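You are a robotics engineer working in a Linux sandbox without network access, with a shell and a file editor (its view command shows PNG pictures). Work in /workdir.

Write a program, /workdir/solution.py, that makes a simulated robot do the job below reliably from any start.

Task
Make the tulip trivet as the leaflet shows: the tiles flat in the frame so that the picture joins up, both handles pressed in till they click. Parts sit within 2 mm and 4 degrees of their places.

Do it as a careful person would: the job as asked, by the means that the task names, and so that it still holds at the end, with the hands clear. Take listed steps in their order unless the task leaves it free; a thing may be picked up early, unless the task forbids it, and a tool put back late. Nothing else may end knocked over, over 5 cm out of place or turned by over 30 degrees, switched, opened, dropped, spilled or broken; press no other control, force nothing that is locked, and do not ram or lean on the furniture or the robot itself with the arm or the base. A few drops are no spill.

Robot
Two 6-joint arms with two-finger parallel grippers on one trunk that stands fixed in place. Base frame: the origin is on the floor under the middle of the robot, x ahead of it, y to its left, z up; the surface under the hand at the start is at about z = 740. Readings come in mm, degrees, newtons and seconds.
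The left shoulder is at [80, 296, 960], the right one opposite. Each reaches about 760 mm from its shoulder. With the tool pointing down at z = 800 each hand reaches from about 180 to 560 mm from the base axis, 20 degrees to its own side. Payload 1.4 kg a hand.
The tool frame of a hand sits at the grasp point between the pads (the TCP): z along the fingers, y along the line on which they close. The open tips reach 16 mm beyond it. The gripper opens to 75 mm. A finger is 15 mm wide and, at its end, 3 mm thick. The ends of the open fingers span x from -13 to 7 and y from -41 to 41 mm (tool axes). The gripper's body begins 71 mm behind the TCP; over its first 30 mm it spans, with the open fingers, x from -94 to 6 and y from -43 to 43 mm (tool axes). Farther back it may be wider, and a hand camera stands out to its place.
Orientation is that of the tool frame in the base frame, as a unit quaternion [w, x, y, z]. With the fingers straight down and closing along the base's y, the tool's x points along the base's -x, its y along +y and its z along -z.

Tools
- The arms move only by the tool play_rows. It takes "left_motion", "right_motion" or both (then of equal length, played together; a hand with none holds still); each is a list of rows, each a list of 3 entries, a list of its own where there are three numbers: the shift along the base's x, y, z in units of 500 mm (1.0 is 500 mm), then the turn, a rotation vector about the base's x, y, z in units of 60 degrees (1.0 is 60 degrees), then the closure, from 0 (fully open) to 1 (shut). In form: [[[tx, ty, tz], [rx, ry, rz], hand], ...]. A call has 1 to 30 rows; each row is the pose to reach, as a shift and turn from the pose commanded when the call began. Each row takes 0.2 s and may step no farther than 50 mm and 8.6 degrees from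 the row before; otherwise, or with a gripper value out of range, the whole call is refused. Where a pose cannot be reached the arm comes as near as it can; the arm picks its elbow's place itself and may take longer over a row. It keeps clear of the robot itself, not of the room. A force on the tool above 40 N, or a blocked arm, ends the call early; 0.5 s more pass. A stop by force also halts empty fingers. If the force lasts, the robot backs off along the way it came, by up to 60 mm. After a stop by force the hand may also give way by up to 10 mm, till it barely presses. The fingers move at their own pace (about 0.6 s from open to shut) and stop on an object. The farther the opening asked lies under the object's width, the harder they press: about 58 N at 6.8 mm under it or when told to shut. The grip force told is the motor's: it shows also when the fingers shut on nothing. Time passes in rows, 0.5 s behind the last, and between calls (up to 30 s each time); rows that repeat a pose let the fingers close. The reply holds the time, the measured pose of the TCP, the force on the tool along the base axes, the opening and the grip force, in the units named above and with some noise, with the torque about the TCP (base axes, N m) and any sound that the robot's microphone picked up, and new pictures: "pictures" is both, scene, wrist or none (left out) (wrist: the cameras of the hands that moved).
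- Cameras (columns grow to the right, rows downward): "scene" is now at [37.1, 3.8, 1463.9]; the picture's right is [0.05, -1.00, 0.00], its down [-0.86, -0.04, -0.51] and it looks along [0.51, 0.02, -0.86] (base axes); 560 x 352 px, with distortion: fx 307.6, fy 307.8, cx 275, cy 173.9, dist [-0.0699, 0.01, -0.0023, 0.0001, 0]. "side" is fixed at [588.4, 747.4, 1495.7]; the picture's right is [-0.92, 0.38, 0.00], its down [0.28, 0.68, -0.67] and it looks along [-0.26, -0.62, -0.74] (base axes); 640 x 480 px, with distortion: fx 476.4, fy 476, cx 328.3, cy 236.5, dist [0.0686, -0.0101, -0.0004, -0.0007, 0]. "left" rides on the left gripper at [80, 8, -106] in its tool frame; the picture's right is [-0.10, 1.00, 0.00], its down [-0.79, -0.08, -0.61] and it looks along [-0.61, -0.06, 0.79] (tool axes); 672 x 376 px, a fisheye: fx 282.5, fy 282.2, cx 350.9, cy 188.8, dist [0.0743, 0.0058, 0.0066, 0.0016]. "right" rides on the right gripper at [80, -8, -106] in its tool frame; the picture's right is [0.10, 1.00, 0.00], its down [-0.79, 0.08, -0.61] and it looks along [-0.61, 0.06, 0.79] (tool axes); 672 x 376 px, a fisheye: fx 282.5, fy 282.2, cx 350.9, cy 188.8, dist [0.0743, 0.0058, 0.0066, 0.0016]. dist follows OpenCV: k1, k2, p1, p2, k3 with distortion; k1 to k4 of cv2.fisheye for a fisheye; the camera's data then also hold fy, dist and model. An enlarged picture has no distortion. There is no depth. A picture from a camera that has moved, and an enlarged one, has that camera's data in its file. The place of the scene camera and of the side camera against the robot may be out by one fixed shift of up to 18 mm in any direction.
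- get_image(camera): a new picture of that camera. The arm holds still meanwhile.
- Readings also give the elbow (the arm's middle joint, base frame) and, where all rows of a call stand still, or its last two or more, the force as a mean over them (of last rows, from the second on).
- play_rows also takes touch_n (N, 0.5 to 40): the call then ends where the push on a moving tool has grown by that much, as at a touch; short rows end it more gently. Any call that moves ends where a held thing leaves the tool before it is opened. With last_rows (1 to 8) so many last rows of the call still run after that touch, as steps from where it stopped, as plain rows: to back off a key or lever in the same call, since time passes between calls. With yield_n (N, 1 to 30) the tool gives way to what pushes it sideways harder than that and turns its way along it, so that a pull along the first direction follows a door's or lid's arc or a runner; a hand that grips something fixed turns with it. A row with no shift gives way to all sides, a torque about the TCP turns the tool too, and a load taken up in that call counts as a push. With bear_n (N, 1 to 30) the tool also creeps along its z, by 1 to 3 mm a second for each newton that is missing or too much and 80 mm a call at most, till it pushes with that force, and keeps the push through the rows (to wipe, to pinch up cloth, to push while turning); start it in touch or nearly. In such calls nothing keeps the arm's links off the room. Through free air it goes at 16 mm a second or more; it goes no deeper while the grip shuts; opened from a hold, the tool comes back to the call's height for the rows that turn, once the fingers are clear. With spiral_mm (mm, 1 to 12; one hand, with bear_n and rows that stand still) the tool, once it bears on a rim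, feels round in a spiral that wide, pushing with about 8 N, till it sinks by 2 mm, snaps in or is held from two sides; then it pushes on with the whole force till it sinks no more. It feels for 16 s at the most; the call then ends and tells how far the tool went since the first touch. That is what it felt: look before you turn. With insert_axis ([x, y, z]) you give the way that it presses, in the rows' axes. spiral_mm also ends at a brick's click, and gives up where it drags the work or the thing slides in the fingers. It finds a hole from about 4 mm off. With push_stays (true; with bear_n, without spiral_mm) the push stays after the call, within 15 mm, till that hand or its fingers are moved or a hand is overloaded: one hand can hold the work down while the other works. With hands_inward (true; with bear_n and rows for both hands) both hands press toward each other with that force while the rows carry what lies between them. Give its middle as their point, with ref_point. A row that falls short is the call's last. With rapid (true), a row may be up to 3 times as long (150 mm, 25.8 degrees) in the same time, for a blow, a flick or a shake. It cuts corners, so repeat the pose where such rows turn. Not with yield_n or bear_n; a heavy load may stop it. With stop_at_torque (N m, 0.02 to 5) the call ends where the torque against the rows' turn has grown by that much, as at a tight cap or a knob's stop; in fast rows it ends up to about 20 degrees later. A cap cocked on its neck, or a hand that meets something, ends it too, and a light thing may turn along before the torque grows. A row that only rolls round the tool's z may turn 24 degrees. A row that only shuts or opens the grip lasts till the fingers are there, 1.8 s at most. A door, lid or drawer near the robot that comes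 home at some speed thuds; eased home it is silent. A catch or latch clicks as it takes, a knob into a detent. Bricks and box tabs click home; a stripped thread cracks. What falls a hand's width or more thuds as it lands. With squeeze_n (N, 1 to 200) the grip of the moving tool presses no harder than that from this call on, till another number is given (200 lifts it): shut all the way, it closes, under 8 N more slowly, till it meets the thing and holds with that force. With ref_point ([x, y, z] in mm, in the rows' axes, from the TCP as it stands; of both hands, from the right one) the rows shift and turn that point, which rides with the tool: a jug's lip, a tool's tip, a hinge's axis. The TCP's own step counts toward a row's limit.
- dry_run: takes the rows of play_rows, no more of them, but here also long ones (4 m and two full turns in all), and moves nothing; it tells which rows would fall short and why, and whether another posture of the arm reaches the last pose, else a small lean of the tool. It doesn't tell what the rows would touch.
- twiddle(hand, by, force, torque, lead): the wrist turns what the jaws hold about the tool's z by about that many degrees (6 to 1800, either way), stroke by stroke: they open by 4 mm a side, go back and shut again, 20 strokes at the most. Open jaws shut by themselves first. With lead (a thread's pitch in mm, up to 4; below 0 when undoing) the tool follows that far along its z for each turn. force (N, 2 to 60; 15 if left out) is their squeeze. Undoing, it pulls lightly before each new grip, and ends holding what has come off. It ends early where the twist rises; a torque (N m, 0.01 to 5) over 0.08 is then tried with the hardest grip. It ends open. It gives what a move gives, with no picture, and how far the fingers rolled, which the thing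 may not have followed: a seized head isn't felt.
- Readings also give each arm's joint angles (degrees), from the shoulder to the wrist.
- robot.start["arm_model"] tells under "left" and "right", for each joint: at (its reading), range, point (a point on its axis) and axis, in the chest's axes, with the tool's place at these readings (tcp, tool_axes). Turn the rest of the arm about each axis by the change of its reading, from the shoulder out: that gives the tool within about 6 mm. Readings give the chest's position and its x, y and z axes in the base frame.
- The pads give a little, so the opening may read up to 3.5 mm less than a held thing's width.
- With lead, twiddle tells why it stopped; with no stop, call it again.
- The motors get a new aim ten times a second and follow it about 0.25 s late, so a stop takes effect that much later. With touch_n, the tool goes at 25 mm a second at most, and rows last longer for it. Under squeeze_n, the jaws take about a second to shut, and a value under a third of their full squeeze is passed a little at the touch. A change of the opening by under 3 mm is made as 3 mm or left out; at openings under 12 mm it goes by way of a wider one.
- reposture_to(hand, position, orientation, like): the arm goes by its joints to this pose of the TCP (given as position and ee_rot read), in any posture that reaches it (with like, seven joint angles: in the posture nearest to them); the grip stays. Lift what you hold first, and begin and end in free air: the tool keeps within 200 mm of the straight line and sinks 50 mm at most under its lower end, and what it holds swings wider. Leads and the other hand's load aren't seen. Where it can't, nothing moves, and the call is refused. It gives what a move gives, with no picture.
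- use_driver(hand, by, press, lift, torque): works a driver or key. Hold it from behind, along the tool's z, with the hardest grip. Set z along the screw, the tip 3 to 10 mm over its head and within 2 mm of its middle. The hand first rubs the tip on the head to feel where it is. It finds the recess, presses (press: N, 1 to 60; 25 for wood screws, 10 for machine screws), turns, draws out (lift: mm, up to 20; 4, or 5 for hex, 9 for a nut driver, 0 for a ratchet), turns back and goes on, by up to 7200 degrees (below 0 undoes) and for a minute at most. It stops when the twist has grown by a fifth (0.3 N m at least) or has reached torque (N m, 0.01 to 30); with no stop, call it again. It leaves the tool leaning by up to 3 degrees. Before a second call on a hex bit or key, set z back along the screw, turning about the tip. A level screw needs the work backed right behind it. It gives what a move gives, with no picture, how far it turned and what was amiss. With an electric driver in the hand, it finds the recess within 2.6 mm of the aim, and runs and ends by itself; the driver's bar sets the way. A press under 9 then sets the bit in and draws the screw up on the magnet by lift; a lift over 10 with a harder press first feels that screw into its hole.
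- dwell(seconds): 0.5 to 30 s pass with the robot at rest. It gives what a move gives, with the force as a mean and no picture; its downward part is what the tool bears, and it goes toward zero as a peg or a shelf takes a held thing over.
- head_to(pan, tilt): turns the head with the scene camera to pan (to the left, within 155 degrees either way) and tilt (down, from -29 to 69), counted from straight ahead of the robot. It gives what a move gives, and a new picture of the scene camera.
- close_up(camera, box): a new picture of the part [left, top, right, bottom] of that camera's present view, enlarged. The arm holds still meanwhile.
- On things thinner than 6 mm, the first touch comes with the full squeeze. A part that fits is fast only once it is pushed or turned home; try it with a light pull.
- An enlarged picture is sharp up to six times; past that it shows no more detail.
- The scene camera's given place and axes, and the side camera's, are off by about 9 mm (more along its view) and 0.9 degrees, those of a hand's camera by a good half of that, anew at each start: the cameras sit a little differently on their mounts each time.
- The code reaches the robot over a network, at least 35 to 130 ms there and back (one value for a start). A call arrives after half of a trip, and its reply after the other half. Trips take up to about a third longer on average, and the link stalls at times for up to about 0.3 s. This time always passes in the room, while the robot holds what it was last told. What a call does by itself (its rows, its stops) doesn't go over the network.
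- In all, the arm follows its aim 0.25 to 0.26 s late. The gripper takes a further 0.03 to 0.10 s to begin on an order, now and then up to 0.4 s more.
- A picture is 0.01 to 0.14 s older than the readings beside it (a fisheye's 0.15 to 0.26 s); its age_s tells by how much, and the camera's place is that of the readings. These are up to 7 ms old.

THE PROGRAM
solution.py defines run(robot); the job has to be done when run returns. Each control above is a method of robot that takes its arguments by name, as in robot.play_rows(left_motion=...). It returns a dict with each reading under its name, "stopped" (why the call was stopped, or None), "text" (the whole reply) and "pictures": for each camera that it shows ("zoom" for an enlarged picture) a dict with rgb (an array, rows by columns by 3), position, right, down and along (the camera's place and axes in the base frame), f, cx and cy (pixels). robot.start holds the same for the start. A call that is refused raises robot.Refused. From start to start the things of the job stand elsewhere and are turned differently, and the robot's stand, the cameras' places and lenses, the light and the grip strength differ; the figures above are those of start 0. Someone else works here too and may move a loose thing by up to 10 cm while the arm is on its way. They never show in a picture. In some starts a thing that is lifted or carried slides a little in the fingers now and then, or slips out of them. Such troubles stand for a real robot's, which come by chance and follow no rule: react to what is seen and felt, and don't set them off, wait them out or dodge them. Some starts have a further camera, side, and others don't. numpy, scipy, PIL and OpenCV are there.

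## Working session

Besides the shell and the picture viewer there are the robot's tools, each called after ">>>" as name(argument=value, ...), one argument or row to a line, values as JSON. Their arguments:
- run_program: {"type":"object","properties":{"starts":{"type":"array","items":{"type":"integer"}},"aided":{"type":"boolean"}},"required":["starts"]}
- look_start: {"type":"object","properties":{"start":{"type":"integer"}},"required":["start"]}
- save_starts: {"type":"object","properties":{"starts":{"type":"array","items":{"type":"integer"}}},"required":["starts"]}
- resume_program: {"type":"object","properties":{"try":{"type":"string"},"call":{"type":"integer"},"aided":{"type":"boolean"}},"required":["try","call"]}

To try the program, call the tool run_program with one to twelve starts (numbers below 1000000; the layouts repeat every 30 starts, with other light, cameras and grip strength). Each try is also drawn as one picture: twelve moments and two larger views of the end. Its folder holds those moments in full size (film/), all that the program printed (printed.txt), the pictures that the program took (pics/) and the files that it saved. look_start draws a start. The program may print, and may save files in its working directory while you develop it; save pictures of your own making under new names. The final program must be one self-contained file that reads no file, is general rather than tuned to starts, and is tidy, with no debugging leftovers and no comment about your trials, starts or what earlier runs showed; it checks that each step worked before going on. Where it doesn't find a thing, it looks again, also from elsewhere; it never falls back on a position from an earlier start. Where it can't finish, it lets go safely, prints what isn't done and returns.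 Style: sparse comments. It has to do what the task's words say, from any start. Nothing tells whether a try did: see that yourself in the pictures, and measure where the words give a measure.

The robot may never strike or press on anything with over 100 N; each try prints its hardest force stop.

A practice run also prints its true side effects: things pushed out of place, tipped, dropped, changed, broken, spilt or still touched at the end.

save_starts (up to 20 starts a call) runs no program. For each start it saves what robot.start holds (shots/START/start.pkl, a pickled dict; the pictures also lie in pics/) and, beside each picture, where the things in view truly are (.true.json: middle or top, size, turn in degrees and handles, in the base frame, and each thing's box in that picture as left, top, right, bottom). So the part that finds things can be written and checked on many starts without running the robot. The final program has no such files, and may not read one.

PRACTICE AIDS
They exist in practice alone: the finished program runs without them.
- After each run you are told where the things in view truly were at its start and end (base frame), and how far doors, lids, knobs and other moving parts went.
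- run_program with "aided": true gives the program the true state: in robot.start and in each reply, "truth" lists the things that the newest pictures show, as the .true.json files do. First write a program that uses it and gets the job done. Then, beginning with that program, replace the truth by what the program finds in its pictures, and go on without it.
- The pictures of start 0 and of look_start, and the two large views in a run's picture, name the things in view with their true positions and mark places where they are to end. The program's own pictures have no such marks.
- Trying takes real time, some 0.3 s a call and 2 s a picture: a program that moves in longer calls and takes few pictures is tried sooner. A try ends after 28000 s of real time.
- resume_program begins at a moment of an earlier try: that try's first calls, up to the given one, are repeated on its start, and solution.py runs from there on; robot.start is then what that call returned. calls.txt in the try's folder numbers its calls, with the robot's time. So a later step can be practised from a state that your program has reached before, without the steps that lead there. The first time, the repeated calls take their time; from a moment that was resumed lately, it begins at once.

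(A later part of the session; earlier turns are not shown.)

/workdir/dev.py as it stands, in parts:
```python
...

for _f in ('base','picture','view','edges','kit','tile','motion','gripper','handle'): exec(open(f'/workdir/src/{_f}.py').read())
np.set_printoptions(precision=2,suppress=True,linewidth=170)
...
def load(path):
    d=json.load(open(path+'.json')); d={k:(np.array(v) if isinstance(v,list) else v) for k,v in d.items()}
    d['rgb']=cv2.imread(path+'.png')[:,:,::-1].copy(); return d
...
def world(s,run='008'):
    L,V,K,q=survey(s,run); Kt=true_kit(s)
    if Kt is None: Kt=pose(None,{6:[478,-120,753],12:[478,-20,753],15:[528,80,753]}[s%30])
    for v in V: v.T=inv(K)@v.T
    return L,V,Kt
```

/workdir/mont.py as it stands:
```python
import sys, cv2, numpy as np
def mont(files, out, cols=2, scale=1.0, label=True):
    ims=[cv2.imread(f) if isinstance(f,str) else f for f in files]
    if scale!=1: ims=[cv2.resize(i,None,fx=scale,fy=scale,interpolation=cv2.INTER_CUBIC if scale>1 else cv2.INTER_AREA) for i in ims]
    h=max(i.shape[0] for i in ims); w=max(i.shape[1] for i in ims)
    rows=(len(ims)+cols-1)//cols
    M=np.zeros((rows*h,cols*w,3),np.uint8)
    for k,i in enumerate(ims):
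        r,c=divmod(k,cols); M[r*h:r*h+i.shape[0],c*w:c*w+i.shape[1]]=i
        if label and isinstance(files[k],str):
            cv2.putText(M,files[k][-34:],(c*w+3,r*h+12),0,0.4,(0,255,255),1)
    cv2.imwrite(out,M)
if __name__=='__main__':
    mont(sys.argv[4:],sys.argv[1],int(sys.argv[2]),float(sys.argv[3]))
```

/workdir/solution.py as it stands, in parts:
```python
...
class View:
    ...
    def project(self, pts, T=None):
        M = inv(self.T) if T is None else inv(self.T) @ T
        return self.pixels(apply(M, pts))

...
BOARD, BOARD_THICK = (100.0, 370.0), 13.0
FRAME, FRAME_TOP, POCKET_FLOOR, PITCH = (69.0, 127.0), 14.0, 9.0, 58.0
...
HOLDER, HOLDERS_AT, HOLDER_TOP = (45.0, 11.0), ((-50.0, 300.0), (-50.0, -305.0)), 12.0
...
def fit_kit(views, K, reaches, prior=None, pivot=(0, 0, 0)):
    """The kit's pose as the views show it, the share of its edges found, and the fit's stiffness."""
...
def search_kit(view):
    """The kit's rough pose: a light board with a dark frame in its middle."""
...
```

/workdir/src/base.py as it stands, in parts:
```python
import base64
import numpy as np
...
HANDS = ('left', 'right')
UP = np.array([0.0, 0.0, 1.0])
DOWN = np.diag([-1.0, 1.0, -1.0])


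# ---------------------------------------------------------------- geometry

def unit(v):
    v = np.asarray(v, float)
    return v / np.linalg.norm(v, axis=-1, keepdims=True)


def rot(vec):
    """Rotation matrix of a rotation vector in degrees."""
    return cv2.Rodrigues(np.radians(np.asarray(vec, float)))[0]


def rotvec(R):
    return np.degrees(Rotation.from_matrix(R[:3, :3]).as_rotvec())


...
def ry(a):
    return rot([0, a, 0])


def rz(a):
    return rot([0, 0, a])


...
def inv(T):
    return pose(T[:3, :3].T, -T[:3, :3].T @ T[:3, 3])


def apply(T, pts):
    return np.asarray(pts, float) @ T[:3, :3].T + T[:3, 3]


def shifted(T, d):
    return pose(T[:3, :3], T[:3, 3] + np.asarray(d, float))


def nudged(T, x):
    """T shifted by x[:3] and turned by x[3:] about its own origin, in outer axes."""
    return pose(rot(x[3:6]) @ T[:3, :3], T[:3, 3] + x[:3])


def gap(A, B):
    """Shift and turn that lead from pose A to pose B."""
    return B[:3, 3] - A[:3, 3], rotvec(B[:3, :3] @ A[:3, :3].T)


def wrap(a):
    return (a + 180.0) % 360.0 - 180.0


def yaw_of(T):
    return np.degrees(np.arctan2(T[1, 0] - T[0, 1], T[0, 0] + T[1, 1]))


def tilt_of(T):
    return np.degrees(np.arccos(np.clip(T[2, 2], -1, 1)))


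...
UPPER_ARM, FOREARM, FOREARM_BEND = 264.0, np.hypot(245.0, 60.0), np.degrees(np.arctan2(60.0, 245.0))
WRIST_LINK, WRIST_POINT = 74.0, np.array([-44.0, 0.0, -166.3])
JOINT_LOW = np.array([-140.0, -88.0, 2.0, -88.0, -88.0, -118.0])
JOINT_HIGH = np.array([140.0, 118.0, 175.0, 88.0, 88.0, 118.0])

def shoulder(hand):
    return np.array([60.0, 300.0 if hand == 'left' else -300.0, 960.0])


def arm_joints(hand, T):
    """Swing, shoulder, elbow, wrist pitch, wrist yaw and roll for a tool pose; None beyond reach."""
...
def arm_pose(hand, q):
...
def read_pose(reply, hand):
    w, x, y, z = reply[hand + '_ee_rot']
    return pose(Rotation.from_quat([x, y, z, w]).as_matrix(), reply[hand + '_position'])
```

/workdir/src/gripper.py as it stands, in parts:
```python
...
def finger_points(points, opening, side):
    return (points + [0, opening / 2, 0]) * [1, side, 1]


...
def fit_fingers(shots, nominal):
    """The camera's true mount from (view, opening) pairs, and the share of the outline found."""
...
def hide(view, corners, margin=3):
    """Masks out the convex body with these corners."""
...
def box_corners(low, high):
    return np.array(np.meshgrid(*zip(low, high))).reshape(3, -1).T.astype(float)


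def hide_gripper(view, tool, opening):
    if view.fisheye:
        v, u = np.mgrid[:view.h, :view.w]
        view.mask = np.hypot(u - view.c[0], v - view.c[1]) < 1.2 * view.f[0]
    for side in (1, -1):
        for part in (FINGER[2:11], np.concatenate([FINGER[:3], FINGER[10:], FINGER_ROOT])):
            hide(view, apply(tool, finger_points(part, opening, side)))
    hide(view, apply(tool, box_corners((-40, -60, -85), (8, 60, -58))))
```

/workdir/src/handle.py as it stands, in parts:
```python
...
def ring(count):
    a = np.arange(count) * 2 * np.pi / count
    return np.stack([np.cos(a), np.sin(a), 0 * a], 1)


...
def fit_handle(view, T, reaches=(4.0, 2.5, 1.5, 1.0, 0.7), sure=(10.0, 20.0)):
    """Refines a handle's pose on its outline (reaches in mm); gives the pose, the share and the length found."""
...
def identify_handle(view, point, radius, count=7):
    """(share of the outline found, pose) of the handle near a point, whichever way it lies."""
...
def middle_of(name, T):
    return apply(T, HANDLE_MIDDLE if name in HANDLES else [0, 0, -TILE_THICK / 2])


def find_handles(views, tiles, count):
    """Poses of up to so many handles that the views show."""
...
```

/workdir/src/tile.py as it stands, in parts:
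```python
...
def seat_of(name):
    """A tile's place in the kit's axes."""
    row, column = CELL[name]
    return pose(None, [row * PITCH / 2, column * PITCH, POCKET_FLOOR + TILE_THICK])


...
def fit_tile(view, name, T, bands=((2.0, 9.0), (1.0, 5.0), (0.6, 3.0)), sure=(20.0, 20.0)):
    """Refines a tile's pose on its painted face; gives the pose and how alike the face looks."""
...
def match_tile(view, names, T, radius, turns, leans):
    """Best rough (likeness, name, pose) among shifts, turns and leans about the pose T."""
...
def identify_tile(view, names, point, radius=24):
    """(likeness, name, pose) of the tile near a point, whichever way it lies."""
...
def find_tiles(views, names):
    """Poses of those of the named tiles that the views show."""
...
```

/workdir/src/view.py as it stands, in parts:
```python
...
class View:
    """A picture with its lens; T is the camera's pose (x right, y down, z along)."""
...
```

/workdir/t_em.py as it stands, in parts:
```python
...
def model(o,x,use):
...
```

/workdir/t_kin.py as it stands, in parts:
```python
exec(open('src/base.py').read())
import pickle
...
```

View /workdir/v/a.png

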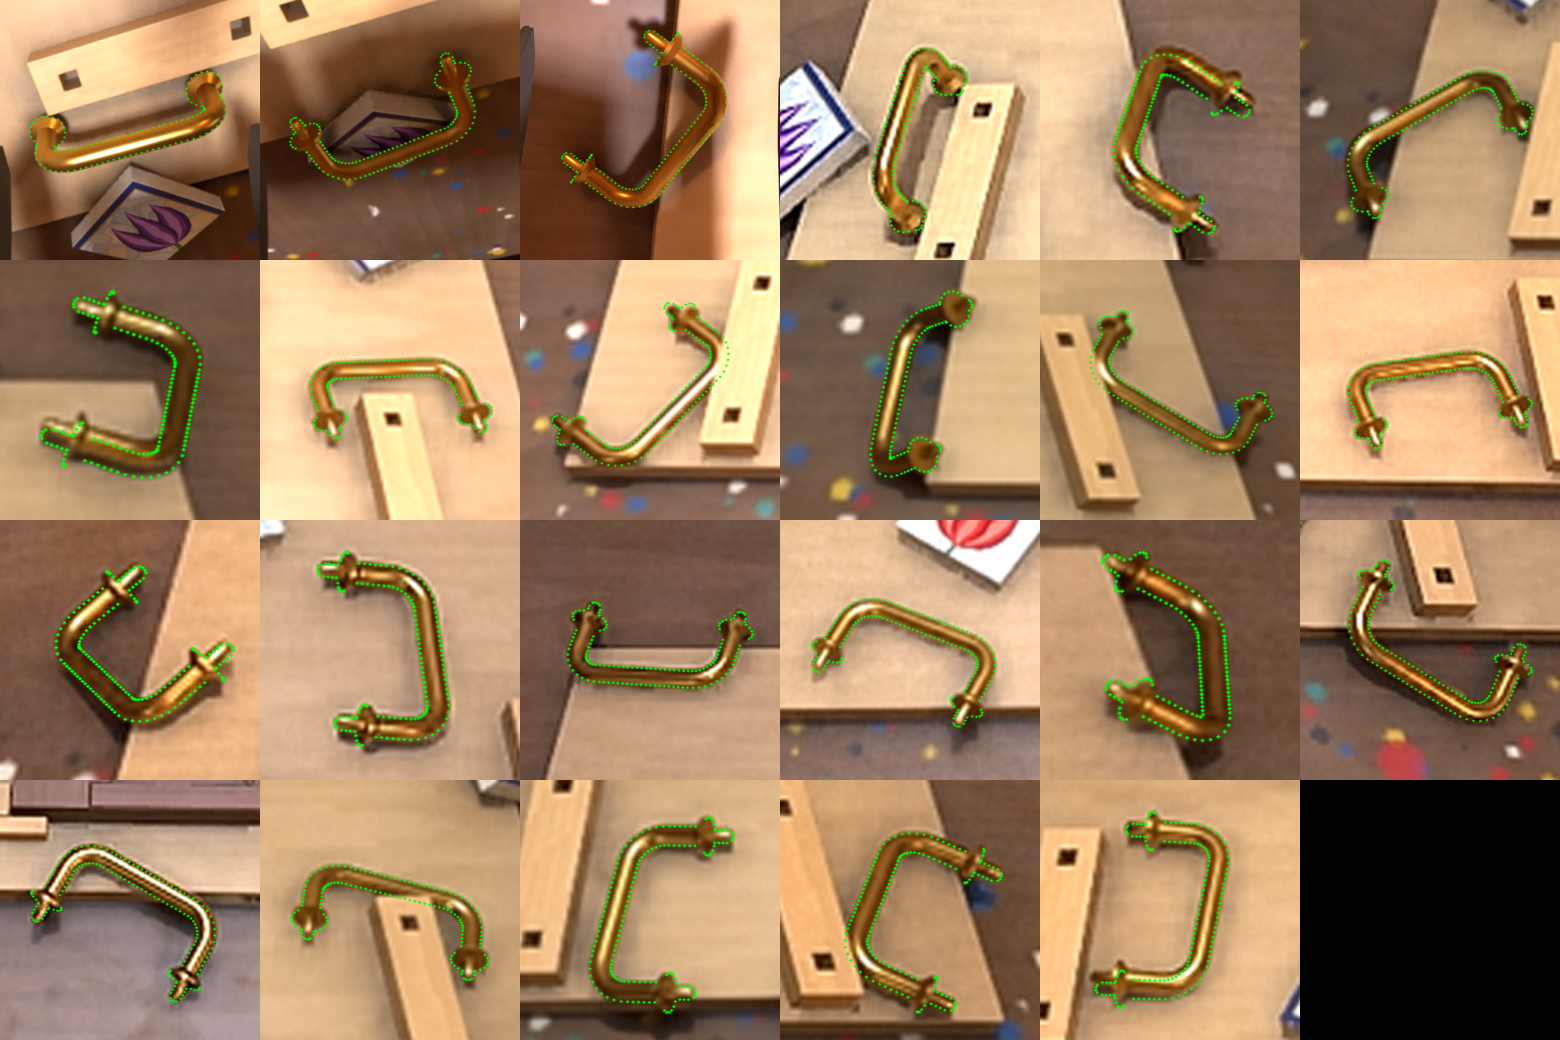

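```bash
cd /workdir && cp src/motion.py src/motion_old.py && python3 - <<'E'
s=open('src/base.py').read()
s=s.replace("JOINT_LOW = np.array([-140.0, -88.0, 2.0, -88.0, -88.0, -118.0])\nJOINT_HIGH = np.array([140.0, 118.0, 175.0, 88.0, 88.0, 118.0])",
"JOINT_LOW = np.array([-90.0, -60.0, 25.0, -78.0, -82.0, -117.0])\nJOINT_HIGH = np.array([90.0, 110.0, 142.0, 86.0, 82.0, 117.0])")
open('src/base.py','w').write(s)
E
cat > src/motion.py <<'E'


# ---------------------------------------------------------------- one arm

# Every exact move ends with this turn of the joints, about 7 mm straight down, so that friction always acts one way.
APPROACH = np.array([0.8, 0.7, 0.5, -1.2, -1.5, 0.8])
# What is unknown of an arm: six joint offsets, a shift of its base, four joints' sag, and a local shift and turn.
ERROR_START = np.concatenate([np.zeros(9), [1.0, 0.4, 1.1, -0.5], np.zeros(6)])
ERROR_SIZE = np.array([1.2, 0.8, 1.0, 4.0, 2.5, 3.0, 20, 20, 15, 0.6, 0.5, 0.7, 0.6, 0.9, 0.9, 0.9, 0.3, 0.3, 0.3])


def slack(q):
    """How far each joint's command must lead it before it moves, in degrees."""
    reach = UPPER_ARM * np.sin(np.radians(q[1])) + 300.0
    return np.array([0.42, 0.1 + 0.0029 * reach, 0.9, 0.75, 0.7, 0.65])


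def eased(length):
    """Shares of a way that is so many full rows long, with a soft start and a slow end."""
    n = 2
    while True:
        k = np.arange(n)
        steps = np.minimum(np.minimum(0.35 * (k + 1), 0.08 * 2.0 ** np.minimum(k[::-1], 9)), 1.0)
        if steps.sum() >= length:
            return np.cumsum(steps) / steps.sum()
        n += 1


def rows_between(A, B):
    shift, turn = gap(A, B)
    return max(np.linalg.norm(shift) / 36, np.linalg.norm(turn) / 6.5)


def line(A, B, pace=1.0):
    return [nudged(A, s * np.concatenate(gap(A, B))) for s in eased(rows_between(A, B) / pace)]


def paced(start, poses):
    """The poses, with more put in wherever a step is too long for one row."""
    out = []
    for T in poses:
        n = int(rows_between(start, T) / 1.28) + 1
        out += [nudged(start, np.concatenate(gap(start, T)) * k / n) for k in range(1, n + 1)]
        start = T
    return out


class Arm:
    """One arm: its readings, its command, and a model of where its tool truly is."""

    def __init__(self, hand, reply):
        self.hand, self.base = hand, np.eye(4)
        self.closure, self.load, self.hold, self.parked = 0.0, None, None, False
        self.errors, self.doubt = ERROR_START.copy(), np.diag(ERROR_SIZE ** 2)
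        self.bias = np.zeros(6)
        self.note(reply)
        self.command, self.seen_at = self.read, self.q
        self.mount = inv(self.read) @ View(reply['pictures'][hand]).given

    def note(self, reply):
        self.read = read_pose(reply, self.hand)
        q = arm_joints(self.hand, self.read)
        self.q = self.q if q is None else q
        self.opening = reply[self.hand + '_finger_gap']
        self.force = np.array(reply[self.hand + '_ft_force'], float)

    @property
    def pose(self):
        return self.true_pose(self.q, self.errors)

    def likeness(self, q):
        return np.exp(-np.sum(((q - self.seen_at) / [25, 25, 25, 25, 25, 45]) ** 2))

    @staticmethod
    def bend(q, errors):
        sag = np.sin(np.radians([q[1], q[1] + q[2] - FOREARM_BEND, 180 - q[1] - q[2] - q[3], q[4]])) - [0.55, 0.9, 0.3, 0]
        return errors[:6] + np.concatenate([[0], errors[9:13] * sag, [0]])

    def true_pose(self, q, errors):
        T = self.base @ shifted(arm_pose(self.hand, q + self.bend(q, errors)), errors[6:9])
        return nudged(T, self.likeness(q) * errors[13:])

    def rough_aim(self, T):
        q = arm_joints(self.hand, shifted(inv(self.base) @ T, -self.errors[6:9]))
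        return None if q is None else q - self.bend(q - self.errors[:6], self.errors)

    def aim(self, T):
        """The joint readings at which the tool truly has this pose."""
        q = self.rough_aim(T)
        return None if q is None else self.rough_aim(nudged(T, -self.likeness(q) * self.errors[13:]))

    def strain(self, T, spare=4.0):
        """Zero for an easy pose, growing towards the joints' limits, infinite beyond them."""
        q = self.rough_aim(T)
        if q is None:
            return np.inf
        true = q + self.errors[:6]
        room = np.minimum(np.minimum(q, true) - JOINT_LOW, JOINT_HIGH - np.maximum(q, true))
        return np.inf if room.min() < spare else 2 * np.sum(np.maximum(1 - room / 22, 0) ** 2)

    def slopes(self, errors):
        T = self.true_pose(self.q, errors)
        return np.stack([np.concatenate(gap(T, self.true_pose(self.q, errors + d))) / 0.1 for d in 0.1 * np.eye(len(errors))], 1)

    def learn(self, T, stiffness):
        """Kalman update from a sight of the tool's true pose."""
        keep = np.concatenate([np.ones(13), np.full(6, min(self.likeness(self.q), 0.9))])
        before = self.errors * keep
        sure = np.linalg.inv(self.doubt * np.outer(keep, keep) + np.diag((1 - keep ** 2) * ERROR_SIZE ** 2))
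        W = np.linalg.inv(3 * np.linalg.inv(stiffness) + np.diag([0.15 ** 2] * 3 + [0.05 ** 2] * 3))
        self.seen_at, x = self.q, before
        for _ in range(3):
            J = self.slopes(x)
            self.doubt = np.linalg.inv(sure + J.T @ W @ J)
            x = x + self.doubt @ (J.T @ W @ np.concatenate(gap(self.true_pose(self.q, x), T)) + sure @ (before - x))
        self.errors = x

    def before(self, goal):
        """Where the approach to a pose begins."""
        q = self.aim(goal)
        if q is None:
            raise Setback('a pose is out of reach')
        return self.true_pose(q - APPROACH, self.errors)

    def arc(self, A, B, tuck):
        """Poses by share of the way: round the shoulder, drawn in by tuck; by the joints where tuck is None."""
        qa, qb = self.aim(A), self.aim(B)
        if qa is None or qb is None:
            return None
        if tuck is None:
            return lambda s: pose((T := self.true_pose(qa + s * (qb - qa), self.errors))[:3, :3],
                                  [T[0, 3], T[1, 3], max(T[2, 3], A[2, 3] + s * (B[2, 3] - A[2, 3]))])
        pivot = complex(*apply(self.base, shoulder(self.hand))[:2])
        a, b = complex(*A[:2, 3]) - pivot, complex(*B[:2, 3]) - pivot
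        spin = qb[0] + qb[5] - qa[0] - qa[5]
        twist = spin + wrap(yaw_of(B @ inv(A)) - spin)
        rest = rotvec(rz(-twist) @ B[:3, :3] @ A[:3, :3].T)

        def at(s):
            r = abs(a) + s * (abs(b) - abs(a)) - tuck * np.sin(np.pi * s)
            p = pivot + r * np.exp(1j * (np.angle(a) + s * np.angle(b / a)))
            return pose(rz(s * twist) @ rot(s * rest) @ A[:3, :3], [p.real, p.imag, A[2, 3] + s * (B[2, 3] - A[2, 3])])
        return at

    def commands(self, way, goal=None):
        """Poses to command so that the joints, each led by its friction, follow a way and then approach a goal."""
        way = [q for q in map(self.aim, way) if q is not None]
        held_at = arm_joints(self.hand, self.command)
        lead = np.zeros(6) if held_at is None else held_at - self.q
        mark, heading, aims = self.q, np.zeros(6), []
        for k, q in enumerate(way):
            ahead = way[min(k + 1, len(way) - 1)]
            moving = np.abs(ahead - mark) > 0.03
            heading, mark = np.where(moving, np.sign(ahead - mark), heading), np.where(moving, ahead, mark)
            want = np.where(heading != 0, heading * slack(q) + self.bias, lead)
            if k == 0:
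                aims.append(self.q + lead + 0.6 * (want - lead))
            lead = want
            aims.append(q + lead)
        if goal is not None:
            q = self.aim(goal)
            want = np.sign(APPROACH) * slack(q) + self.bias
            aims += [aims[-1]] + [q - APPROACH + lead + s * (want - lead) for s in (0.5, 0.9)]
            aims += [q - (1 - s) * APPROACH + want for s in (0.17, 0.34, 0.51, 0.68, 0.85, 1.0)]
        return [arm_pose(self.hand, q) for q in aims + aims[-1:]]

    def arrived(self, goal):
        """Learns from what an approach fell short by; a large miss means that the command was not as thought."""
        miss = self.aim(goal) - self.q
        if np.abs(miss).max() < 1.2:
            self.bias = np.clip(self.bias + 0.7 * miss, -1.2, 1.2)
        else:
            self.command = arm_pose(self.hand, self.q + np.sign(APPROACH) * slack(self.q) + self.bias)

    def rows(self, poses):
        return [[list(d / 500), list(w / 60), self.closure] for d, w in (gap(self.command, T) for T in poses)]
E
python3 - <<'E'
s=open('/workdir/src/base.py').read()
s=s.replace("DOWN = np.diag([-1.0, 1.0, -1.0])\n","DOWN = np.diag([-1.0, 1.0, -1.0])\n\n\nclass Setback(Exception):\n    \"\"\"A step did not go as planned; the job looks round again and goes on from there.\"\"\"\n")
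open('/workdir/src/base.py','w').write(s)
E
cat > src/site.py <<'E'


# ---------------------------------------------------------------- keeping clear

MAP_LOW, MAP_SIZE = np.array([-420, -780]), (840, 1560)
LEAFLET_FOOT, LEAFLET_SLOPE, LEAFLET_HALF = 155.0, 1.75, 320.0


def box_skin(low, high, step):
    axes = [np.linspace(a, b, int((b - a) / step) + 2) for a, b in zip(low, high)]
    pts = np.stack(np.meshgrid(*axes), -1).reshape(-1, 3)
    return pts[((pts == low) | (pts == high)).any(1)]


def finger_skin():
    pts = []
    for z in (15.9, 15.2, 13.7, 11.5, 9, 6, 3, 0, -4, -9, -15, -22, -30, -40, -50, -60):
        back = np.interp(z, [-60, -25.75, 1.35, 13.7, 15.2, 15.9], [-75, -40.1, -16.2, -5.5, -3.4, 0.0])
        thick = np.interp(z, [-60, -44.8, -11.4, 0.15, 15.9], [28, 22, 7.7, 5.6, 2.8])
        pts += [[x, y, z] for x in np.linspace(back, 6.85, 7) for y in (0, thick)]
    return np.array(pts)


FINGER_SKIN = finger_skin()
BODY_SKIN = np.concatenate([box_skin((-98, -50, -101), (10, 50, -66), 16), box_skin((-102, -58, -200), (14, 58, -101), 24),
                            box_skin((52, -42, -142), (114, 42, -86), 16)])
TILE_SKIN = box_skin((-TILE_HALF, -TILE_HALF, -TILE_THICK), (TILE_HALF, TILE_HALF, 0), 1.4)
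BALL = unit(box_skin((-1, -1, -1), (1, 1, 1), 0.9))
HANDLE_SKIN = np.concatenate([(SPINE[:, None] + SPINE_RADIUS[:, None, None] * BALL).reshape(-1, 3)] +
                             [(COLLARS[:, None] + r * ring(30) + z * UP).reshape(-1, 3) for r, z in ((7, 0), (5, 0), (5.5, 2.5))])


def skin_of(name):
    return HANDLE_SKIN if name in HANDLES else TILE_SKIN


def gripper_skin(opening):
    return np.concatenate([finger_points(FINGER_SKIN, opening, 1), finger_points(FINGER_SKIN, opening, -1), BODY_SKIN])


def fixed_heights():
    x, y = np.meshgrid(*(np.arange(n) + low for n, low in zip(MAP_SIZE, MAP_LOW)), indexing='ij')
    heights = np.clip(TABLE + (x - LEAFLET_FOOT) * LEAFLET_SLOPE * (np.abs(y) < LEAFLET_HALF), TABLE, 270).astype(np.float32)
    heights[(np.abs(x) <= BOARD[0]) & (np.abs(y) <= BOARD[1])] = 0.0
    heights[(np.abs(np.abs(x) - FRAME[0] + 4) <= 13) & (np.abs(np.abs(y) - FRAME[1] + 4) <= 13)] = 9.0
    heights[(np.abs(x) <= FRAME[0]) & (np.abs(y) <= FRAME[1])] = FRAME_TOP
    for cx, cy in HOLDERS_AT:
        heights[(np.abs(x - cx) <= HOLDER[0]) & (np.abs(y - cy) <= HOLDER[1])] = HOLDER_TOP
    return heights


FIXED_HEIGHTS = fixed_heights()


def cells(pts):
    return tuple(np.clip(np.rint(pts[:, :2] - MAP_LOW).astype(int), 0, np.subtract(MAP_SIZE, 1)).T)


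def relief(parts, without, *spreads):
    """Height maps of everything but one part, with each thing widened by so many mm."""
    heights = FIXED_HEIGHTS.copy()
    for name, T in parts.items():
        if name != without:
            pts = apply(T, skin_of(name))
            np.maximum.at(heights, cells(pts), pts[:, 2])
    return [cv2.dilate(heights, cv2.getStructuringElement(cv2.MORPH_ELLIPSE, (2 * s + 1,) * 2)) for s in spreads]


def clearance(heights, T, skin):
    pts = apply(T, skin)
    return float((pts[:, 2] - heights[cells(pts)]).min())


def way_out(T):
    """The direction nearest to up in which open fingers leave what is between them."""
    return unit(UP - T[:3, 1] * T[2, 1])


def crowding(maps, T, opening):
    """Zero where the gripper has room at this pose and on its way in, infinite where it has none."""
    skin = gripper_skin(opening)
    for heights, cost in zip(maps, (0.0, 1.0, 3.0)):
        if all(clearance(heights, shifted(T, d * way_out(T)), skin) > 0.4 for d in (0, 7, 18)):
            return cost
    return np.inf
E
cat > src/plan.py <<'E'


# ---------------------------------------------------------------- choosing grips

Plan = namedtuple('Plan', 'cost arm grip opening rest')
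SPREADS, STAND_OFF = (7, 4, 2), 42.0
BITE, HOVER, TILE_LET_GO = 5.0, 6.0, 61.0
PAD = np.array([0.5, 0.0, 13.5])
RESTS = [(290.0, y) for y in (0.0, 90.0, -90.0, 180.0, -180.0)]


def tile_grip(side, lean, slide):
    """The tool in a tile's axes: the fingertips take the upper half of two opposite faces."""
    R = ry(-lean) @ DOWN
    return pose(rz(90 * side)) @ pose(R, [slide - (R @ PAD)[0], 0, -BITE - (FINGER @ R.T)[:, 2].min()])


TILE_GRIPS = [((abs(lean - 5) / 25) ** 2 + (slide / 9) ** 2, tile_grip(side, lean, slide), slide)
              for side in range(4) for lean in range(-30, 51, 10) for slide in (0, 8, -8, 16, -16)]


def hover_of(name):
    return shifted(seat_of(name), HOVER * UP)


def pick_cost(arm, T, opening, maps):
    cost = arm.strain(T)
    if cost < np.inf:
        cost += arm.strain(shifted(T, STAND_OFF * way_out(T)), 1.0) / 4 + crowding(maps, T, opening)
    return cost + min(rows_between(arm.pose, shifted(T, STAND_OFF * way_out(T))) / 8, 0.4)


def put_cost(arm, T, opening, maps):
    cost = arm.strain(T)
    return cost + crowding(maps[1:], T, opening) if cost < np.inf else cost


def free_rests(arm, maps):
    """Level poses on the bare table, with room for the fingers all round."""
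    spots = [apply(arm.base, [x, y, 0])[:2] for x, y in RESTS]
    area = box_skin((-48, -48, 1), (48, 48, 2), 5.0)
    spots = [p for p in spots if clearance(maps[0], pose(None, [*p, TABLE]), area) > 0]
    return [pose(rz(yaw), [*p, TABLE]) for p in spots[:3] for yaw in range(-180, 180, 20)]


def set_down(name, T, grip, tip):
    """A part's pose just over the table, tipped about the line on which the fingers close."""
    R = rot(tip * (T @ grip)[:3, 1]) @ T[:3, :3]
    return pose(R, [T[0, 3], T[1, 3], TABLE + 1.5 - (skin_of(name) @ R[2]).min()])


def plan_rest(name, picks, rests, maps, opening):
    """The cheapest of the picks that can put a part down in one of the (cost, pose) rests."""
    best = Plan(np.inf, None, None, None, None)
    for tip in (0, 12, -12, 24, -24):
        for pick in picks:
            for later, T in rests:
                cost = pick.cost + later + 3.0 + abs(tip) / 6
                if cost < best.cost:
                    rest = set_down(name, T, pick.grip, tip)
                    cost += put_cost(pick.arm, rest @ pick.grip, opening, maps)
                    if cost < best.cost:
                        best = pick._replace(cost=cost, rest=rest)
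    return best


def tile_rests(name, arms, maps):
    """(cost, pose) of rests, by how easily the tile goes from there to its seat."""
    lasts = [(cost + put_cost(arm, hover_of(name) @ grip, TILE_LET_GO, maps), arm, grip)
             for arm in arms for cost, grip, slide in TILE_GRIPS if slide == 0]
    lasts = sorted((last for last in lasts if last[0] < np.inf), key=lambda last: last[0])[:14]
    rests = [shifted(T, TILE_THICK * UP) for T in free_rests(arms[0], maps)]
    return sorted(((min([cost + arm.strain(T @ grip) for cost, arm, grip in lasts] + [12.0]), T) for T in rests), key=lambda r: r[0])


def plan_tile(name, parts, arms, aside=False):
    """How to take a tile to its seat, or, where no one grip does both, to a rest on the table first."""
    maps = relief(parts, name, *SPREADS)
    picks = [Plan(cost + extra + pick_cost(arm, parts[name] @ grip, opening, maps), arm, grip, opening, None)
             for arm in arms for cost, grip, _ in TILE_GRIPS for opening, extra in ((67.0, 0.0), (60.0, 1.2))]
    picks = sorted((p for p in picks if p.cost < np.inf), key=lambda p: p.cost)
    plans = [p._replace(cost=p.cost + put_cost(p.arm, hover_of(name) @ p.grip, TILE_LET_GO, maps)) for p in picks if not aside]
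    if picks and min([p.cost for p in plans] + [np.inf]) > picks[0].cost + 3.0:
        plans.append(plan_rest(name, picks[:25], tile_rests(name, arms, maps), maps, TILE_LET_GO))
    return min((p for p in plans if p.cost < np.inf), key=lambda p: p.cost, default=None)
E
sed -i 's/^import base64$/import base64\nfrom collections import namedtuple\n/' src/base.py
sed -i "s/'motion','gripper','handle')/'gripper','handle','motion','site','plan')/" dev.py
cat > t_pl.py <<'E'
exec(open('dev.py').read())
import os
if not os.path.exists('parts.pkl'):
    out={}
    for s in range(10):
        L,V,Kt=world(s); P=find_tiles(V[:3],TILES); P.update(zip(HANDLES,[T for _,T in find_handles(V[:3],list(P.values()),2)])); out[s]=(P,Kt)
    pickle.dump(out,open('parts.pkl','wb'))
out=pickle.load(open('parts.pkl','rb')); st=pickle.load(open('shots/0/start.pkl','rb'))
def mkarms(Kt):
    arms=[Arm(h,st) for h in HANDS]
    for a in arms: a.base=inv(Kt)
    return arms
def descr(p):
    if p is None: return 'NONE'
    R=p.grip[:3,:3]; return '%s%.1f/%d%s%s'%(p.arm.hand[0],p.cost,round(np.degrees(np.arccos(-R[2,2]))),'' if p.opening>62 else 'n','' if p.rest is None else '>(%d)'%tilt_of(p.rest))
if __name__=='__main__':
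  for s,(P,Kt) in out.items():
    arms=mkarms(Kt); P=dict(P); t0=time.time(); txt=[]
    for n in [TILES[k] for k in (1,0,2,4,3,5)]:
        if n not in P: continue
        t=n[:3]
        for _ in range(3):
            p=plan_tile(n,P,arms); t+=' '+descr(p)
            if p is None or p.rest is None: break
            P[n]=pose(rz(yaw_of(p.rest)),[*p.rest[:2,3],TABLE+10])
        P[n]=seat_of(n); txt.append(t)
    print(s,'%.0fs'%(time.time()-t0),' | '.join(txt))
E
python3 t_pl.py
```

```text
0 2s red l0.7/10 | yel r5.4/40>(0) l0.4/10 | pur l0.8/20 | ste r3.7/50 | two r2.0/30 | one l0.4/10
1 2s red l3.9/0>(0) r0.8/20 | yel r2.4/40 | pur l2.4/40 | ste r0.4/10 | two r0.5/10 | one l3.5/10>(0) r0.4/0
2 1s red l1.3/20 | yel r1.4/30 | pur l1.6/30 | ste r0.4/10 | two r1.0/10 | one l0.8/20
3 2s red r0.4/10 | yel r3.8/20>(0) r0.4/10 | pur l5.4/40>(0) r0.4/0 | ste r5.4/40>(0) r0.4/0 | two r1.0/20 | one l2.4/40
4 3s red l3.8/0>(0) r0.8/20 | yel r1.4/30 | pur l4.5/10>(0) r0.4/10 | ste r0.4/10 | two r2.4/40 | one l3.5/10>(0) r0.4/0
5 2s red l0.8/20 | yel l2.4/40 | pur l3.8/10>(0) r0.8/20 | ste r0.8/20 | two r1.0/20 | one l0.8/20
6 1s red r0.8/20 | yel r0.4/10 | ste r0.4/0 | two r1.2/10 | one l5.8/40
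7 2s red l2.7/30 | yel r0.8/20 | pur l3.5/10>(0) r0.4/0 | ste r1.8/10 | two r0.4/10 | one l3.5/10>(0) r0.4/0
8 2s red r0.8/20 | yel r4.0/20>(0) l0.7/10 | pur l1.6/30 | ste r1.2/0 | two r0.5/10 | one l0.8/20
9 2s red l1.5/30 | yel r0.8/20 | pur l3.5/0>(0) r0.4/0 | ste r0.4/0 | two r0.4/10 | one l1.4/30
```

```bash
cd /workdir && sed -i 's|(abs(lean - 5) / 25) \*\* 2|(abs(lean - 5) / 20) ** 3|' src/plan.py && cat > src/rig.py <<'E'


# ---------------------------------------------------------------- the robot: moving and looking

def locate_kit(view, tcp, shift, turn):
    """Fits the kit in a hand camera's view that may be out by so many mm and degrees; (pose, share, stiffness)."""
    K = np.eye(4)
    prior = (K, shift, turn)
    wide = (30, 20, 12, 8, 5, 3, 2, 1.5)
    best = fit_kit([view], K, wide[3:] if shift < 8 else wide, prior, tcp)
    for d in [np.zeros(3)] + list(ring(8) * (3 * shift if shift < 8 else 38)):
        if best[1] > 0.72:
            break
        best = max(best, fit_kit([view], shifted(K, d), wide[1:], prior, tcp), key=lambda fit: fit[1])
    return best


def hull_of(name):
    if name in HANDLES:
        return [box_corners((-36, -4, -14), (36, 4, 4))] + [box_corners(c - [7, 7, 10], c + [7, 7, 16]) for c in COLLARS]
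    return [box_corners((-TILE_HALF, -TILE_HALF, -TILE_THICK), (TILE_HALF, TILE_HALF, 0))]


class Rig:
    """Both arms, the cameras, and where each part was last seen."""

    def __init__(self, robot):
        self.robot = robot
        self.arms = [Arm(hand, robot.start) for hand in HANDS]
        self.parts = {}
        self.reply = robot.start
        self.surveyed = False

    def other(self, arm):
        return self.arms[1 - self.arms.index(arm)]

    def play(self, ways, **options):
        """Plays {arm: commanded poses}; a stop is a setback."""
        ways = {arm: paced(arm.command, poses) for arm, poses in ways.items()}
        count = max(map(len, ways.values()))
        ways = {arm: poses + poses[-1:] * (count - len(poses)) for arm, poses in ways.items()}
        size = -(-count // -(-count // 30))
        for k in range(0, count, size):
            rows = {arm.hand + '_motion': arm.rows(poses[k:k + size]) for arm, poses in ways.items()}
            self.reply = self.robot.play_rows(pictures='none', **rows, **options)
            for arm in self.arms:
                arm.note(self.reply)
            for arm, poses in ways.items():
                arm.command = arm.read if self.reply['stopped'] else poses[k:k + size][-1]
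                if arm.load:
                    self.parts[arm.load] = arm.pose @ arm.hold
            if self.reply['stopped']:
                raise Setback(self.reply['stopped'])

    def follow(self, arm, way, goal=None):
        arm.parked = False
        self.play({arm: arm.commands(way, goal)})
        if goal is not None:
            log('  go', arm.hand, gap(goal, arm.pose), arm.bias)  #DBG
            arm.arrived(goal)

    def reach(self, arm, goal, pace=0.5):
        """A short straight move that ends exactly."""
        self.follow(arm, line(arm.pose, arm.before(goal), pace), goal)

    def route(self, arm, end, margin=12.0):
        """A way to a pose that passes over everything, and no higher than it has to."""
        heights, = relief(self.parts, arm.load, 10)
        skin = gripper_skin(max(arm.opening, 75 * (1 - arm.closure)))
        if arm.load:
            skin = np.concatenate([skin, apply(arm.hold, skin_of(arm.load)[::7])])
        start, shares, best = arm.pose, np.linspace(0, 1, 31), (np.inf, None)
        for tuck, cost in ((0, 0), (40, 8), (80, 16), (130, 24), (None, 60)):
            at = arm.arc(start, end, tuck)
            if at is None or cost > best[0]:
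                break
            lacks = [(margin - clearance(heights, T, skin), T[2, 3]) for T in map(at, shares)]
            level = max([z + lack for lack, z in lacks if lack > 0], default=TABLE)
            A, B = (shifted(T, max(level - T[2, 3], 0) * UP) for T in (start, end))
            cost += max(A[2, 3] - start[2, 3], B[2, 3] - end[2, 3])
            at = arm.arc(A, B, tuck)
            if at and cost < best[0] and (tuck is None or all(arm.strain(at(s), -1.0) < np.inf for s in shares[2:-2])):
                best = (cost, (A, B, at))
        if best[1] is None:
            raise Setback('no way leads there')
        A, B, at = best[1]
        marks = [at(s) for s in shares]
        way = [at(s) for s in eased(30 * max(map(rows_between, marks, marks[1:])))]
        return (line(start, A, 0.5) if A[2, 3] > start[2, 3] else []) + way + (line(B, end, 0.5) if B[2, 3] > end[2, 3] else [])

    def travel(self, arm, goal):
        self.follow(arm, self.route(arm, arm.before(goal)), goal)

    def park(self, *arms):
        ways = {}
        for arm in arms:
            if not arm.parked:
                side = 1 if arm.hand == 'left' else -1
                end = arm.true_pose(arm_joints(arm.hand, pose(rz(40 * side) @ DOWN, [215, 490 * side, 1000])), arm.errors)
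                ways[arm] = arm.commands(self.route(arm, end, 30.0))
        if ways:
            self.play(ways)
        for arm in arms:
            arm.parked = True

    def grip(self, arm, opening, **options):
        arm.closure = 1 - opening / 75
        self.play({arm: [arm.command] * 2}, **options)

    def lift(self, arm, height):
        T = arm.pose
        self.follow(arm, line(T, shifted(T, height * (UP if arm.load else way_out(T))), 0.4))

    def hand_view(self, arm, box=None):
        if box is None:
            picture = self.robot.get_image(camera=arm.hand)['pictures'][arm.hand]
        else:
            picture = self.robot.close_up(camera=arm.hand, box=[int(v) for v in box])['pictures']['zoom']
        view = View(picture, arm.pose @ arm.mount)
        hide_gripper(view, arm.pose, arm.opening)
        return view

    def look(self, arm, shift=4.0, turn=2.0, view=None):
        """A picture from the hand; where it shows the kit, that corrects the arm's model."""
        view = view or self.hand_view(arm)
        bare = view.mask
        for name, T in self.parts.items():
            for corners in hull_of(name):
                hide(view, apply(T, corners))
        K, view.share, stiffness = locate_kit(view, arm.pose[:3, 3], shift, turn)
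        log('  kit', arm.hand, view.share, gap(arm.pose, inv(K) @ arm.pose), np.sqrt(np.diag(np.linalg.pinv(stiffness))))  #DBG
        keep('kit', view, K=K, share=view.share, arm=arm, parts=self.parts)  #DBG
        if view.share > 0.55:
            arm.learn(inv(K) @ arm.pose, stiffness)
        view.T, view.mask = arm.pose @ arm.mount, bare
        return view

    def head_views(self, pan, tilt):
        """A whole view and three enlarged ones, placed by the kit; and the robot's base in the kit's axes."""
        whole = View(self.robot.head_to(pan=pan, tilt=tilt)['pictures']['scene'])
        K = search_kit(whole)
        K, share, _ = fit_kit([whole], K, (8, 4, 2))
        if share < 0.5:
            return [], None
        views = [whole]
        for y in (-310, 0, 310):
            uv = whole.project(box_corners((-230 if y == 0 else -190, y - 205, 0), (160, y + 205, 0)), K)
            box = np.clip([*uv.min(0), *uv.max(0)], 0, [whole.w, whole.h] * 2).astype(int)
            if min(box[2:] - box[:2]) > 40:
                views.append(View(self.robot.close_up(camera='scene', box=box.tolist())['pictures']['zoom'], whole.T))
        K, share, _ = fit_kit(views, K, (4, 2, 2))
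        eye, sight = whole.T[:3, 3], K[:3, 3] - whole.T[:3, 3]
        for view in views:
            view.T = inv(K) @ view.T
        return views, inv(pose(rz(yaw_of(K)), eye + sight * (BOARD_HEIGHT - eye[2]) / sight[2]))

    def calibrate(self, arm):
        """Finds the hand camera's mount from the fingers, and the arm's errors from three sights of the kit."""
        self.park(self.other(arm))
        side = 1 if arm.hand == 'left' else -1
        pivot = apply(arm.base, shoulder(arm.hand))
        mounts, sights, nominal = [], [], arm.mount
        for x, y, z, yaw, lean, opening in ((-85, 205, 115, -12, 5, 60), (-150, 60, 120, 15, 0, 36), (-70, 110, 105, -70, 18, 75),
                                            (-120, 130, 130, -35, 10, 50), (-110, 170, 120, -20, 10, 68), (-130, 90, 140, -45, 15, 42)):
            goal = pose(rz(side * yaw) @ ry(-lean) @ DOWN, [x, side * y, z])
            for _ in range(12):
                if arm.strain(goal, 12.0) < np.inf:
                    break
                goal = shifted(goal, 12 * unit((pivot - goal[:3, 3]) * [1, 1, 0]))
            arm.closure = 1 - opening / 75
            self.travel(arm, goal)
            view = self.hand_view(arm)
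            if not mounts or max(share for _, share in mounts) < 0.6:
                middle, half = view.c + np.array([0.03, 0.11]) * view.f, 0.46 * view.f
                zoom = self.hand_view(arm, np.clip([*(middle - half), *(middle + half)], 0, [view.w, view.h] * 2))
                zoom.mask = None
                mounts.append(fit_fingers([(zoom, arm.opening)], nominal))
                log('  mount', arm.hand, mounts[-1][1], gap(nominal, mounts[-1][0]))  #DBG
                keep('fingers', zoom, mount=mounts[-1][0], nominal=nominal, arm=arm)  #DBG
                if mounts[-1][1] >= max(share for _, share in mounts):
                    arm.mount, sights = mounts[-1][0], []
                    arm.forget()
                view.T = arm.pose @ arm.mount
                hide_gripper(view, arm.pose, arm.opening)
            self.look(arm, *((10.0, 4.0) if sights else (20.0, 5.0)), view)
            if view.share > 0.55:
                sights.append(view.share)
            if len(sights) == 3:
                log('  errors', arm.hand, arm.errors)  #DBG
                return
        if not sights:
            raise Setback('the %s hand does not find the kit' % arm.hand)
E
python3 - <<'E'
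s=open('/workdir/src/motion.py').read()
s=s.replace("""        self.errors, self.doubt = ERROR_START.copy(), np.diag(ERROR_SIZE ** 2)
        self.bias = np.zeros(6)
""","""        self.bias = np.zeros(6)
        self.forget()
""")
s=s.replace("""    def note(self, reply):""","""    def forget(self):
        self.errors, self.doubt = ERROR_START.copy(), np.diag(ERROR_SIZE ** 2)

    def note(self, reply):""")
s=s.replace("self.hand, self.base = hand, np.eye(4)","self.hand, self.base = hand, pose(None, [-500, 0, -BOARD_HEIGHT])")
open('/workdir/src/motion.py','w').write(s)
s=open('/workdir/src/gripper.py').read()
s=s.replace("""    if view.fisheye:
        v, u""","""    view.mask = None
    if view.fisheye:
        v, u""")
open('/workdir/src/gripper.py','w').write(s)
E
cat > src/job.py <<'E'


# ---------------------------------------------------------------- the job

ORDER = [TILES[k] for k in (1, 0, 2, 4, 3, 5)]
TILE_SQUEEZE = 25


class Job(Rig):

    def survey(self):
        """Parks the arms and finds the parts with the head camera, from other angles too while any is missing."""
        self.park(*self.arms)
        found = {}
        for pan, tilt in ((0, 58), (14, 52), (-14, 52), (0, 66)):
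            views, base = self.head_views(pan, tilt)
            if not views:
                continue
            if not self.surveyed:
                self.arms[0].base = self.arms[1].base = base
                self.surveyed = True
            found.update(find_tiles(views, [name for name in TILES if name not in found]))
            tiles = [found[name] for name in TILES if name in found]
            if HANDLES[1] not in found:
                found.update(zip(HANDLES, [T for _, T in find_handles(views, tiles, 2)]))
            if len(found) == len(TILES + HANDLES):
                break
        self.parts = found
        log('survey', {n[:6]: (T[:3, 3].round().tolist(), round(tilt_of(T))) for n, T in found.items()})  #DBG

    def spot(self, view, name, T, radius=0):
        """A part's pose in a view, near where it is expected; None where it is not there."""
        if name in HANDLES:
            M, share, _ = fit_handle(view, T)
            if radius:
                share, M = max((share, M), identify_handle(view, middle_of(name, T), radius), key=lambda f: f[0])
            keep('handle', view, name=name, T=T, M=M, share=share)  #DBG
            return M if share > 0.6 else None
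        M, alike = fit_tile(view, name, T)
        if alike < 0.8:
            M, alike = fit_tile(view, name, match_tile(view, [name], T, max(radius, 12), range(-16, 17, 8), LEVEL)[2])
        if alike < 0.7 and radius:
            alike, _, M = identify_tile(view, [name], T[:3, 3], radius)
            if M is not None:
                M, alike = fit_tile(view, name, M)
        keep('tile', view, name=name, T=T, M=M, share=alike)  #DBG
        log('  spot', name, alike, None if M is None else gap(T, M))  #DBG
        return M if alike > 0.62 else None

    def sight(self, arm, name, radius=0):
        """Looks from the hand and notes where a part is."""
        view = self.look(arm)
        T = self.spot(view, name, arm.pose @ arm.hold if arm.load == name else self.parts[name], radius)
        if T is None:
            raise Setback('the %s is not where it was' % name)
        self.parts[name] = T
        if arm.load == name:
            arm.hold = inv(arm.pose) @ T
        return view

    def pick(self, name, planner):
        """Takes a part up; gives the plan that was followed."""
        looked = False
        for _ in range(5):
            plan = planner(name, self.parts, self.arms)
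            if plan is None:
                raise Setback('no grip reaches the %s' % name)
            log('plan', name, plan.arm.hand, plan.cost, plan.opening, 'lean', 180 - tilt_of(plan.grip), plan.rest is not None)  #DBG
            arm, goal = plan.arm, self.parts[name] @ plan.grip
            above = shifted(goal, STAND_OFF * way_out(goal))
            if looked and rows_between(arm.pose, above) < 1.7 and abs(arm.opening - plan.opening) < 10:
                break
            self.park(self.other(arm))
            arm.closure = 1 - plan.opening / 75
            self.travel(arm, above)
            self.sight(arm, name, 45)
            looked = True
        else:
            raise Setback('the %s does not hold still' % name)
        arm.closure = 1 - plan.opening / 75
        self.follow(arm, line(arm.pose, above, 0.5) + line(above, arm.before(goal), 0.5), goal)
        for attempt in range(4):
            self.sight(arm, name)
            goal = self.parts[name] @ plan.grip
            shift, turn = gap(goal, arm.pose)
            log('  at grip', shift, turn)  #DBG
            if np.linalg.norm(shift[:2]) < 2.2 and abs(shift[2]) < 0.9 + 0.3 * attempt and np.linalg.norm(turn) < 3:
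                break
            if attempt == 3 or np.linalg.norm(shift) > 12:
                raise Setback('the fingers do not get round the %s' % name)
            self.reach(arm, goal)
        self.grip(arm, 0, squeeze_n=TILE_SQUEEZE)
        log('  gripped', arm.opening, self.reply[arm.hand + '_grip_force'])  #DBG
        if not 49 < arm.opening < 57:
            raise Setback('the fingers missed the %s' % name)
        arm.load, arm.hold = name, inv(arm.pose) @ self.parts[name]
        return plan

    def let_go(self, arm, opening):
        arm.load = None
        self.grip(arm, opening)
        self.lift(arm, 30)

    def put_down(self, arm, rest):
        name = arm.load
        self.travel(arm, shifted(rest, 12 * UP) @ inv(arm.hold))
        self.sight(arm, name)
        self.reach(arm, rest @ inv(arm.hold))
        self.let_go(arm, 64)
        self.parts[name] = pose(rz(yaw_of(rest)), [*rest[:2, 3], TABLE + TILE_THICK])

    def seat_tile(self, arm):
        name = arm.load
        hover = hover_of(name)
        self.travel(arm, shifted(hover, 8 * UP) @ inv(arm.hold))
        self.sight(arm, name)
        for attempt in range(7):
            self.reach(arm, hover @ inv(arm.hold))
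            self.sight(arm, name)
            shift, turn = gap(hover, self.parts[name])
            log('  at hover', shift, turn)  #DBG
            if np.abs(shift[:2]).max() + 0.47 * abs(turn[2]) < 0.6 + 0.1 * attempt and abs(shift[2]) < 1.5:
                break
        self.let_go(arm, TILE_LET_GO)
        self.parts[name] = seat_of(name)
        self.sight(arm, name)
        log('SEAT', name, attempt, gap(seat_of(name), self.parts[name]))  #DBG

    def seated(self, name):
        if name not in self.parts:
            return False
        shift, turn = gap(seat_of(name), self.parts[name])
        return np.abs(shift).max() < 1.8 and np.linalg.norm(turn) < 3

    def run(self):
        self.survey()
        for arm in self.arms:
            self.calibrate(arm)
        for name in ORDER:
            for _ in range(3):
                if name in self.parts and not self.seated(name):
                    plan = self.pick(name, plan_tile)
                    if plan.rest is None:
                        self.seat_tile(plan.arm)
                    else:
                        self.put_down(plan.arm, plan.rest)
        self.park(*self.arms)


def run(robot):
    Job(robot).run()
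E
cat > src/dbg.py <<'E'


import pickle, time as _time, traceback
_LOG, _KEPT, _T0 = open('log.txt', 'w'), [], _time.time()
def _fmt(x):
    if isinstance(x, (tuple, list)): return ' '.join(map(_fmt, x))
    if isinstance(x, np.ndarray): return '[' + ' '.join('%.1f' % v if abs(v) >= 3 else '%.2f' % v for v in x.ravel()) + ']'
    if isinstance(x, (float, np.floating)): return '%.2f' % x
    return str(x)
def log(*a):
    t = _fmt(a); _LOG.write('%3d %3d %s\n' % (_CALLS[0], len(_KEPT), t)); _LOG.flush()
    if t[:1].isupper(): print(t)
def keep(tag, view, arm=None, **k):
    if not hasattr(view, 'png'): view.png = cv2.imencode('.png', view.rgb.astype(np.uint8))[1]
    _KEPT.append(dict(tag=tag, png=view.png, f=view.f, c=view.c, dist=view.dist, fisheye=view.fisheye, cam=view.T.copy(), mask=None if view.mask is None else np.packbits(view.mask),
        arm=arm and dict(hand=arm.hand, q=arm.q, pose=arm.pose, mount=arm.mount, opening=arm.opening, load=arm.load, base=arm.base, errors=arm.errors), **{n: dict(v) if isinstance(v, dict) else v for n, v in k.items()}))
_CALLS = [0]
class _Spy:
    def __init__(s, r): s._r = r
    def __getattr__(s, n):
        f = getattr(s._r, n)
        if n in ('start', 'Refused'): return f
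        def g(**k):
            _CALLS[0] += 1; r = f(**k)
            if r.get('stopped') or 'sound' in r.get('text', '') or 'short' in r.get('text', '') or 'hear' in r.get('text', ''): log('  reply', n, r.get('stopped'), [l for l in r['text'].split('\n') if not l.startswith(('left_', 'right_', 'chest', 'head '))])
            return r
        return g
_run = run
def run(robot):
    try: _run(_Spy(robot))
    except Exception: log('Crash', traceback.format_exc()[-700:])
    finally:
        log('End: calls', _CALLS[0], 'real', round(_time.time() - _T0), 'cpu', round(_time.process_time())); pickle.dump(_KEPT, open('kept.pkl', 'wb'))
E
cat > mk.sh <<'E'
#!/bin/bash
# mk.sh [extra parts]: development build; mk.sh final: the tidy one
cd /workdir; P="base picture view edges kit tile gripper handle motion site plan rig job"
if [ "$1" = final ]; then for f in $P; do cat src/$f.py; done | grep -v '#DBG' > solution.py
else for f in $P "$@" dbg; do cat src/$f.py; done > solution.py; fi
python3 -m py_compile solution.py
E
./mk.sh
```

```text
(no output)
```

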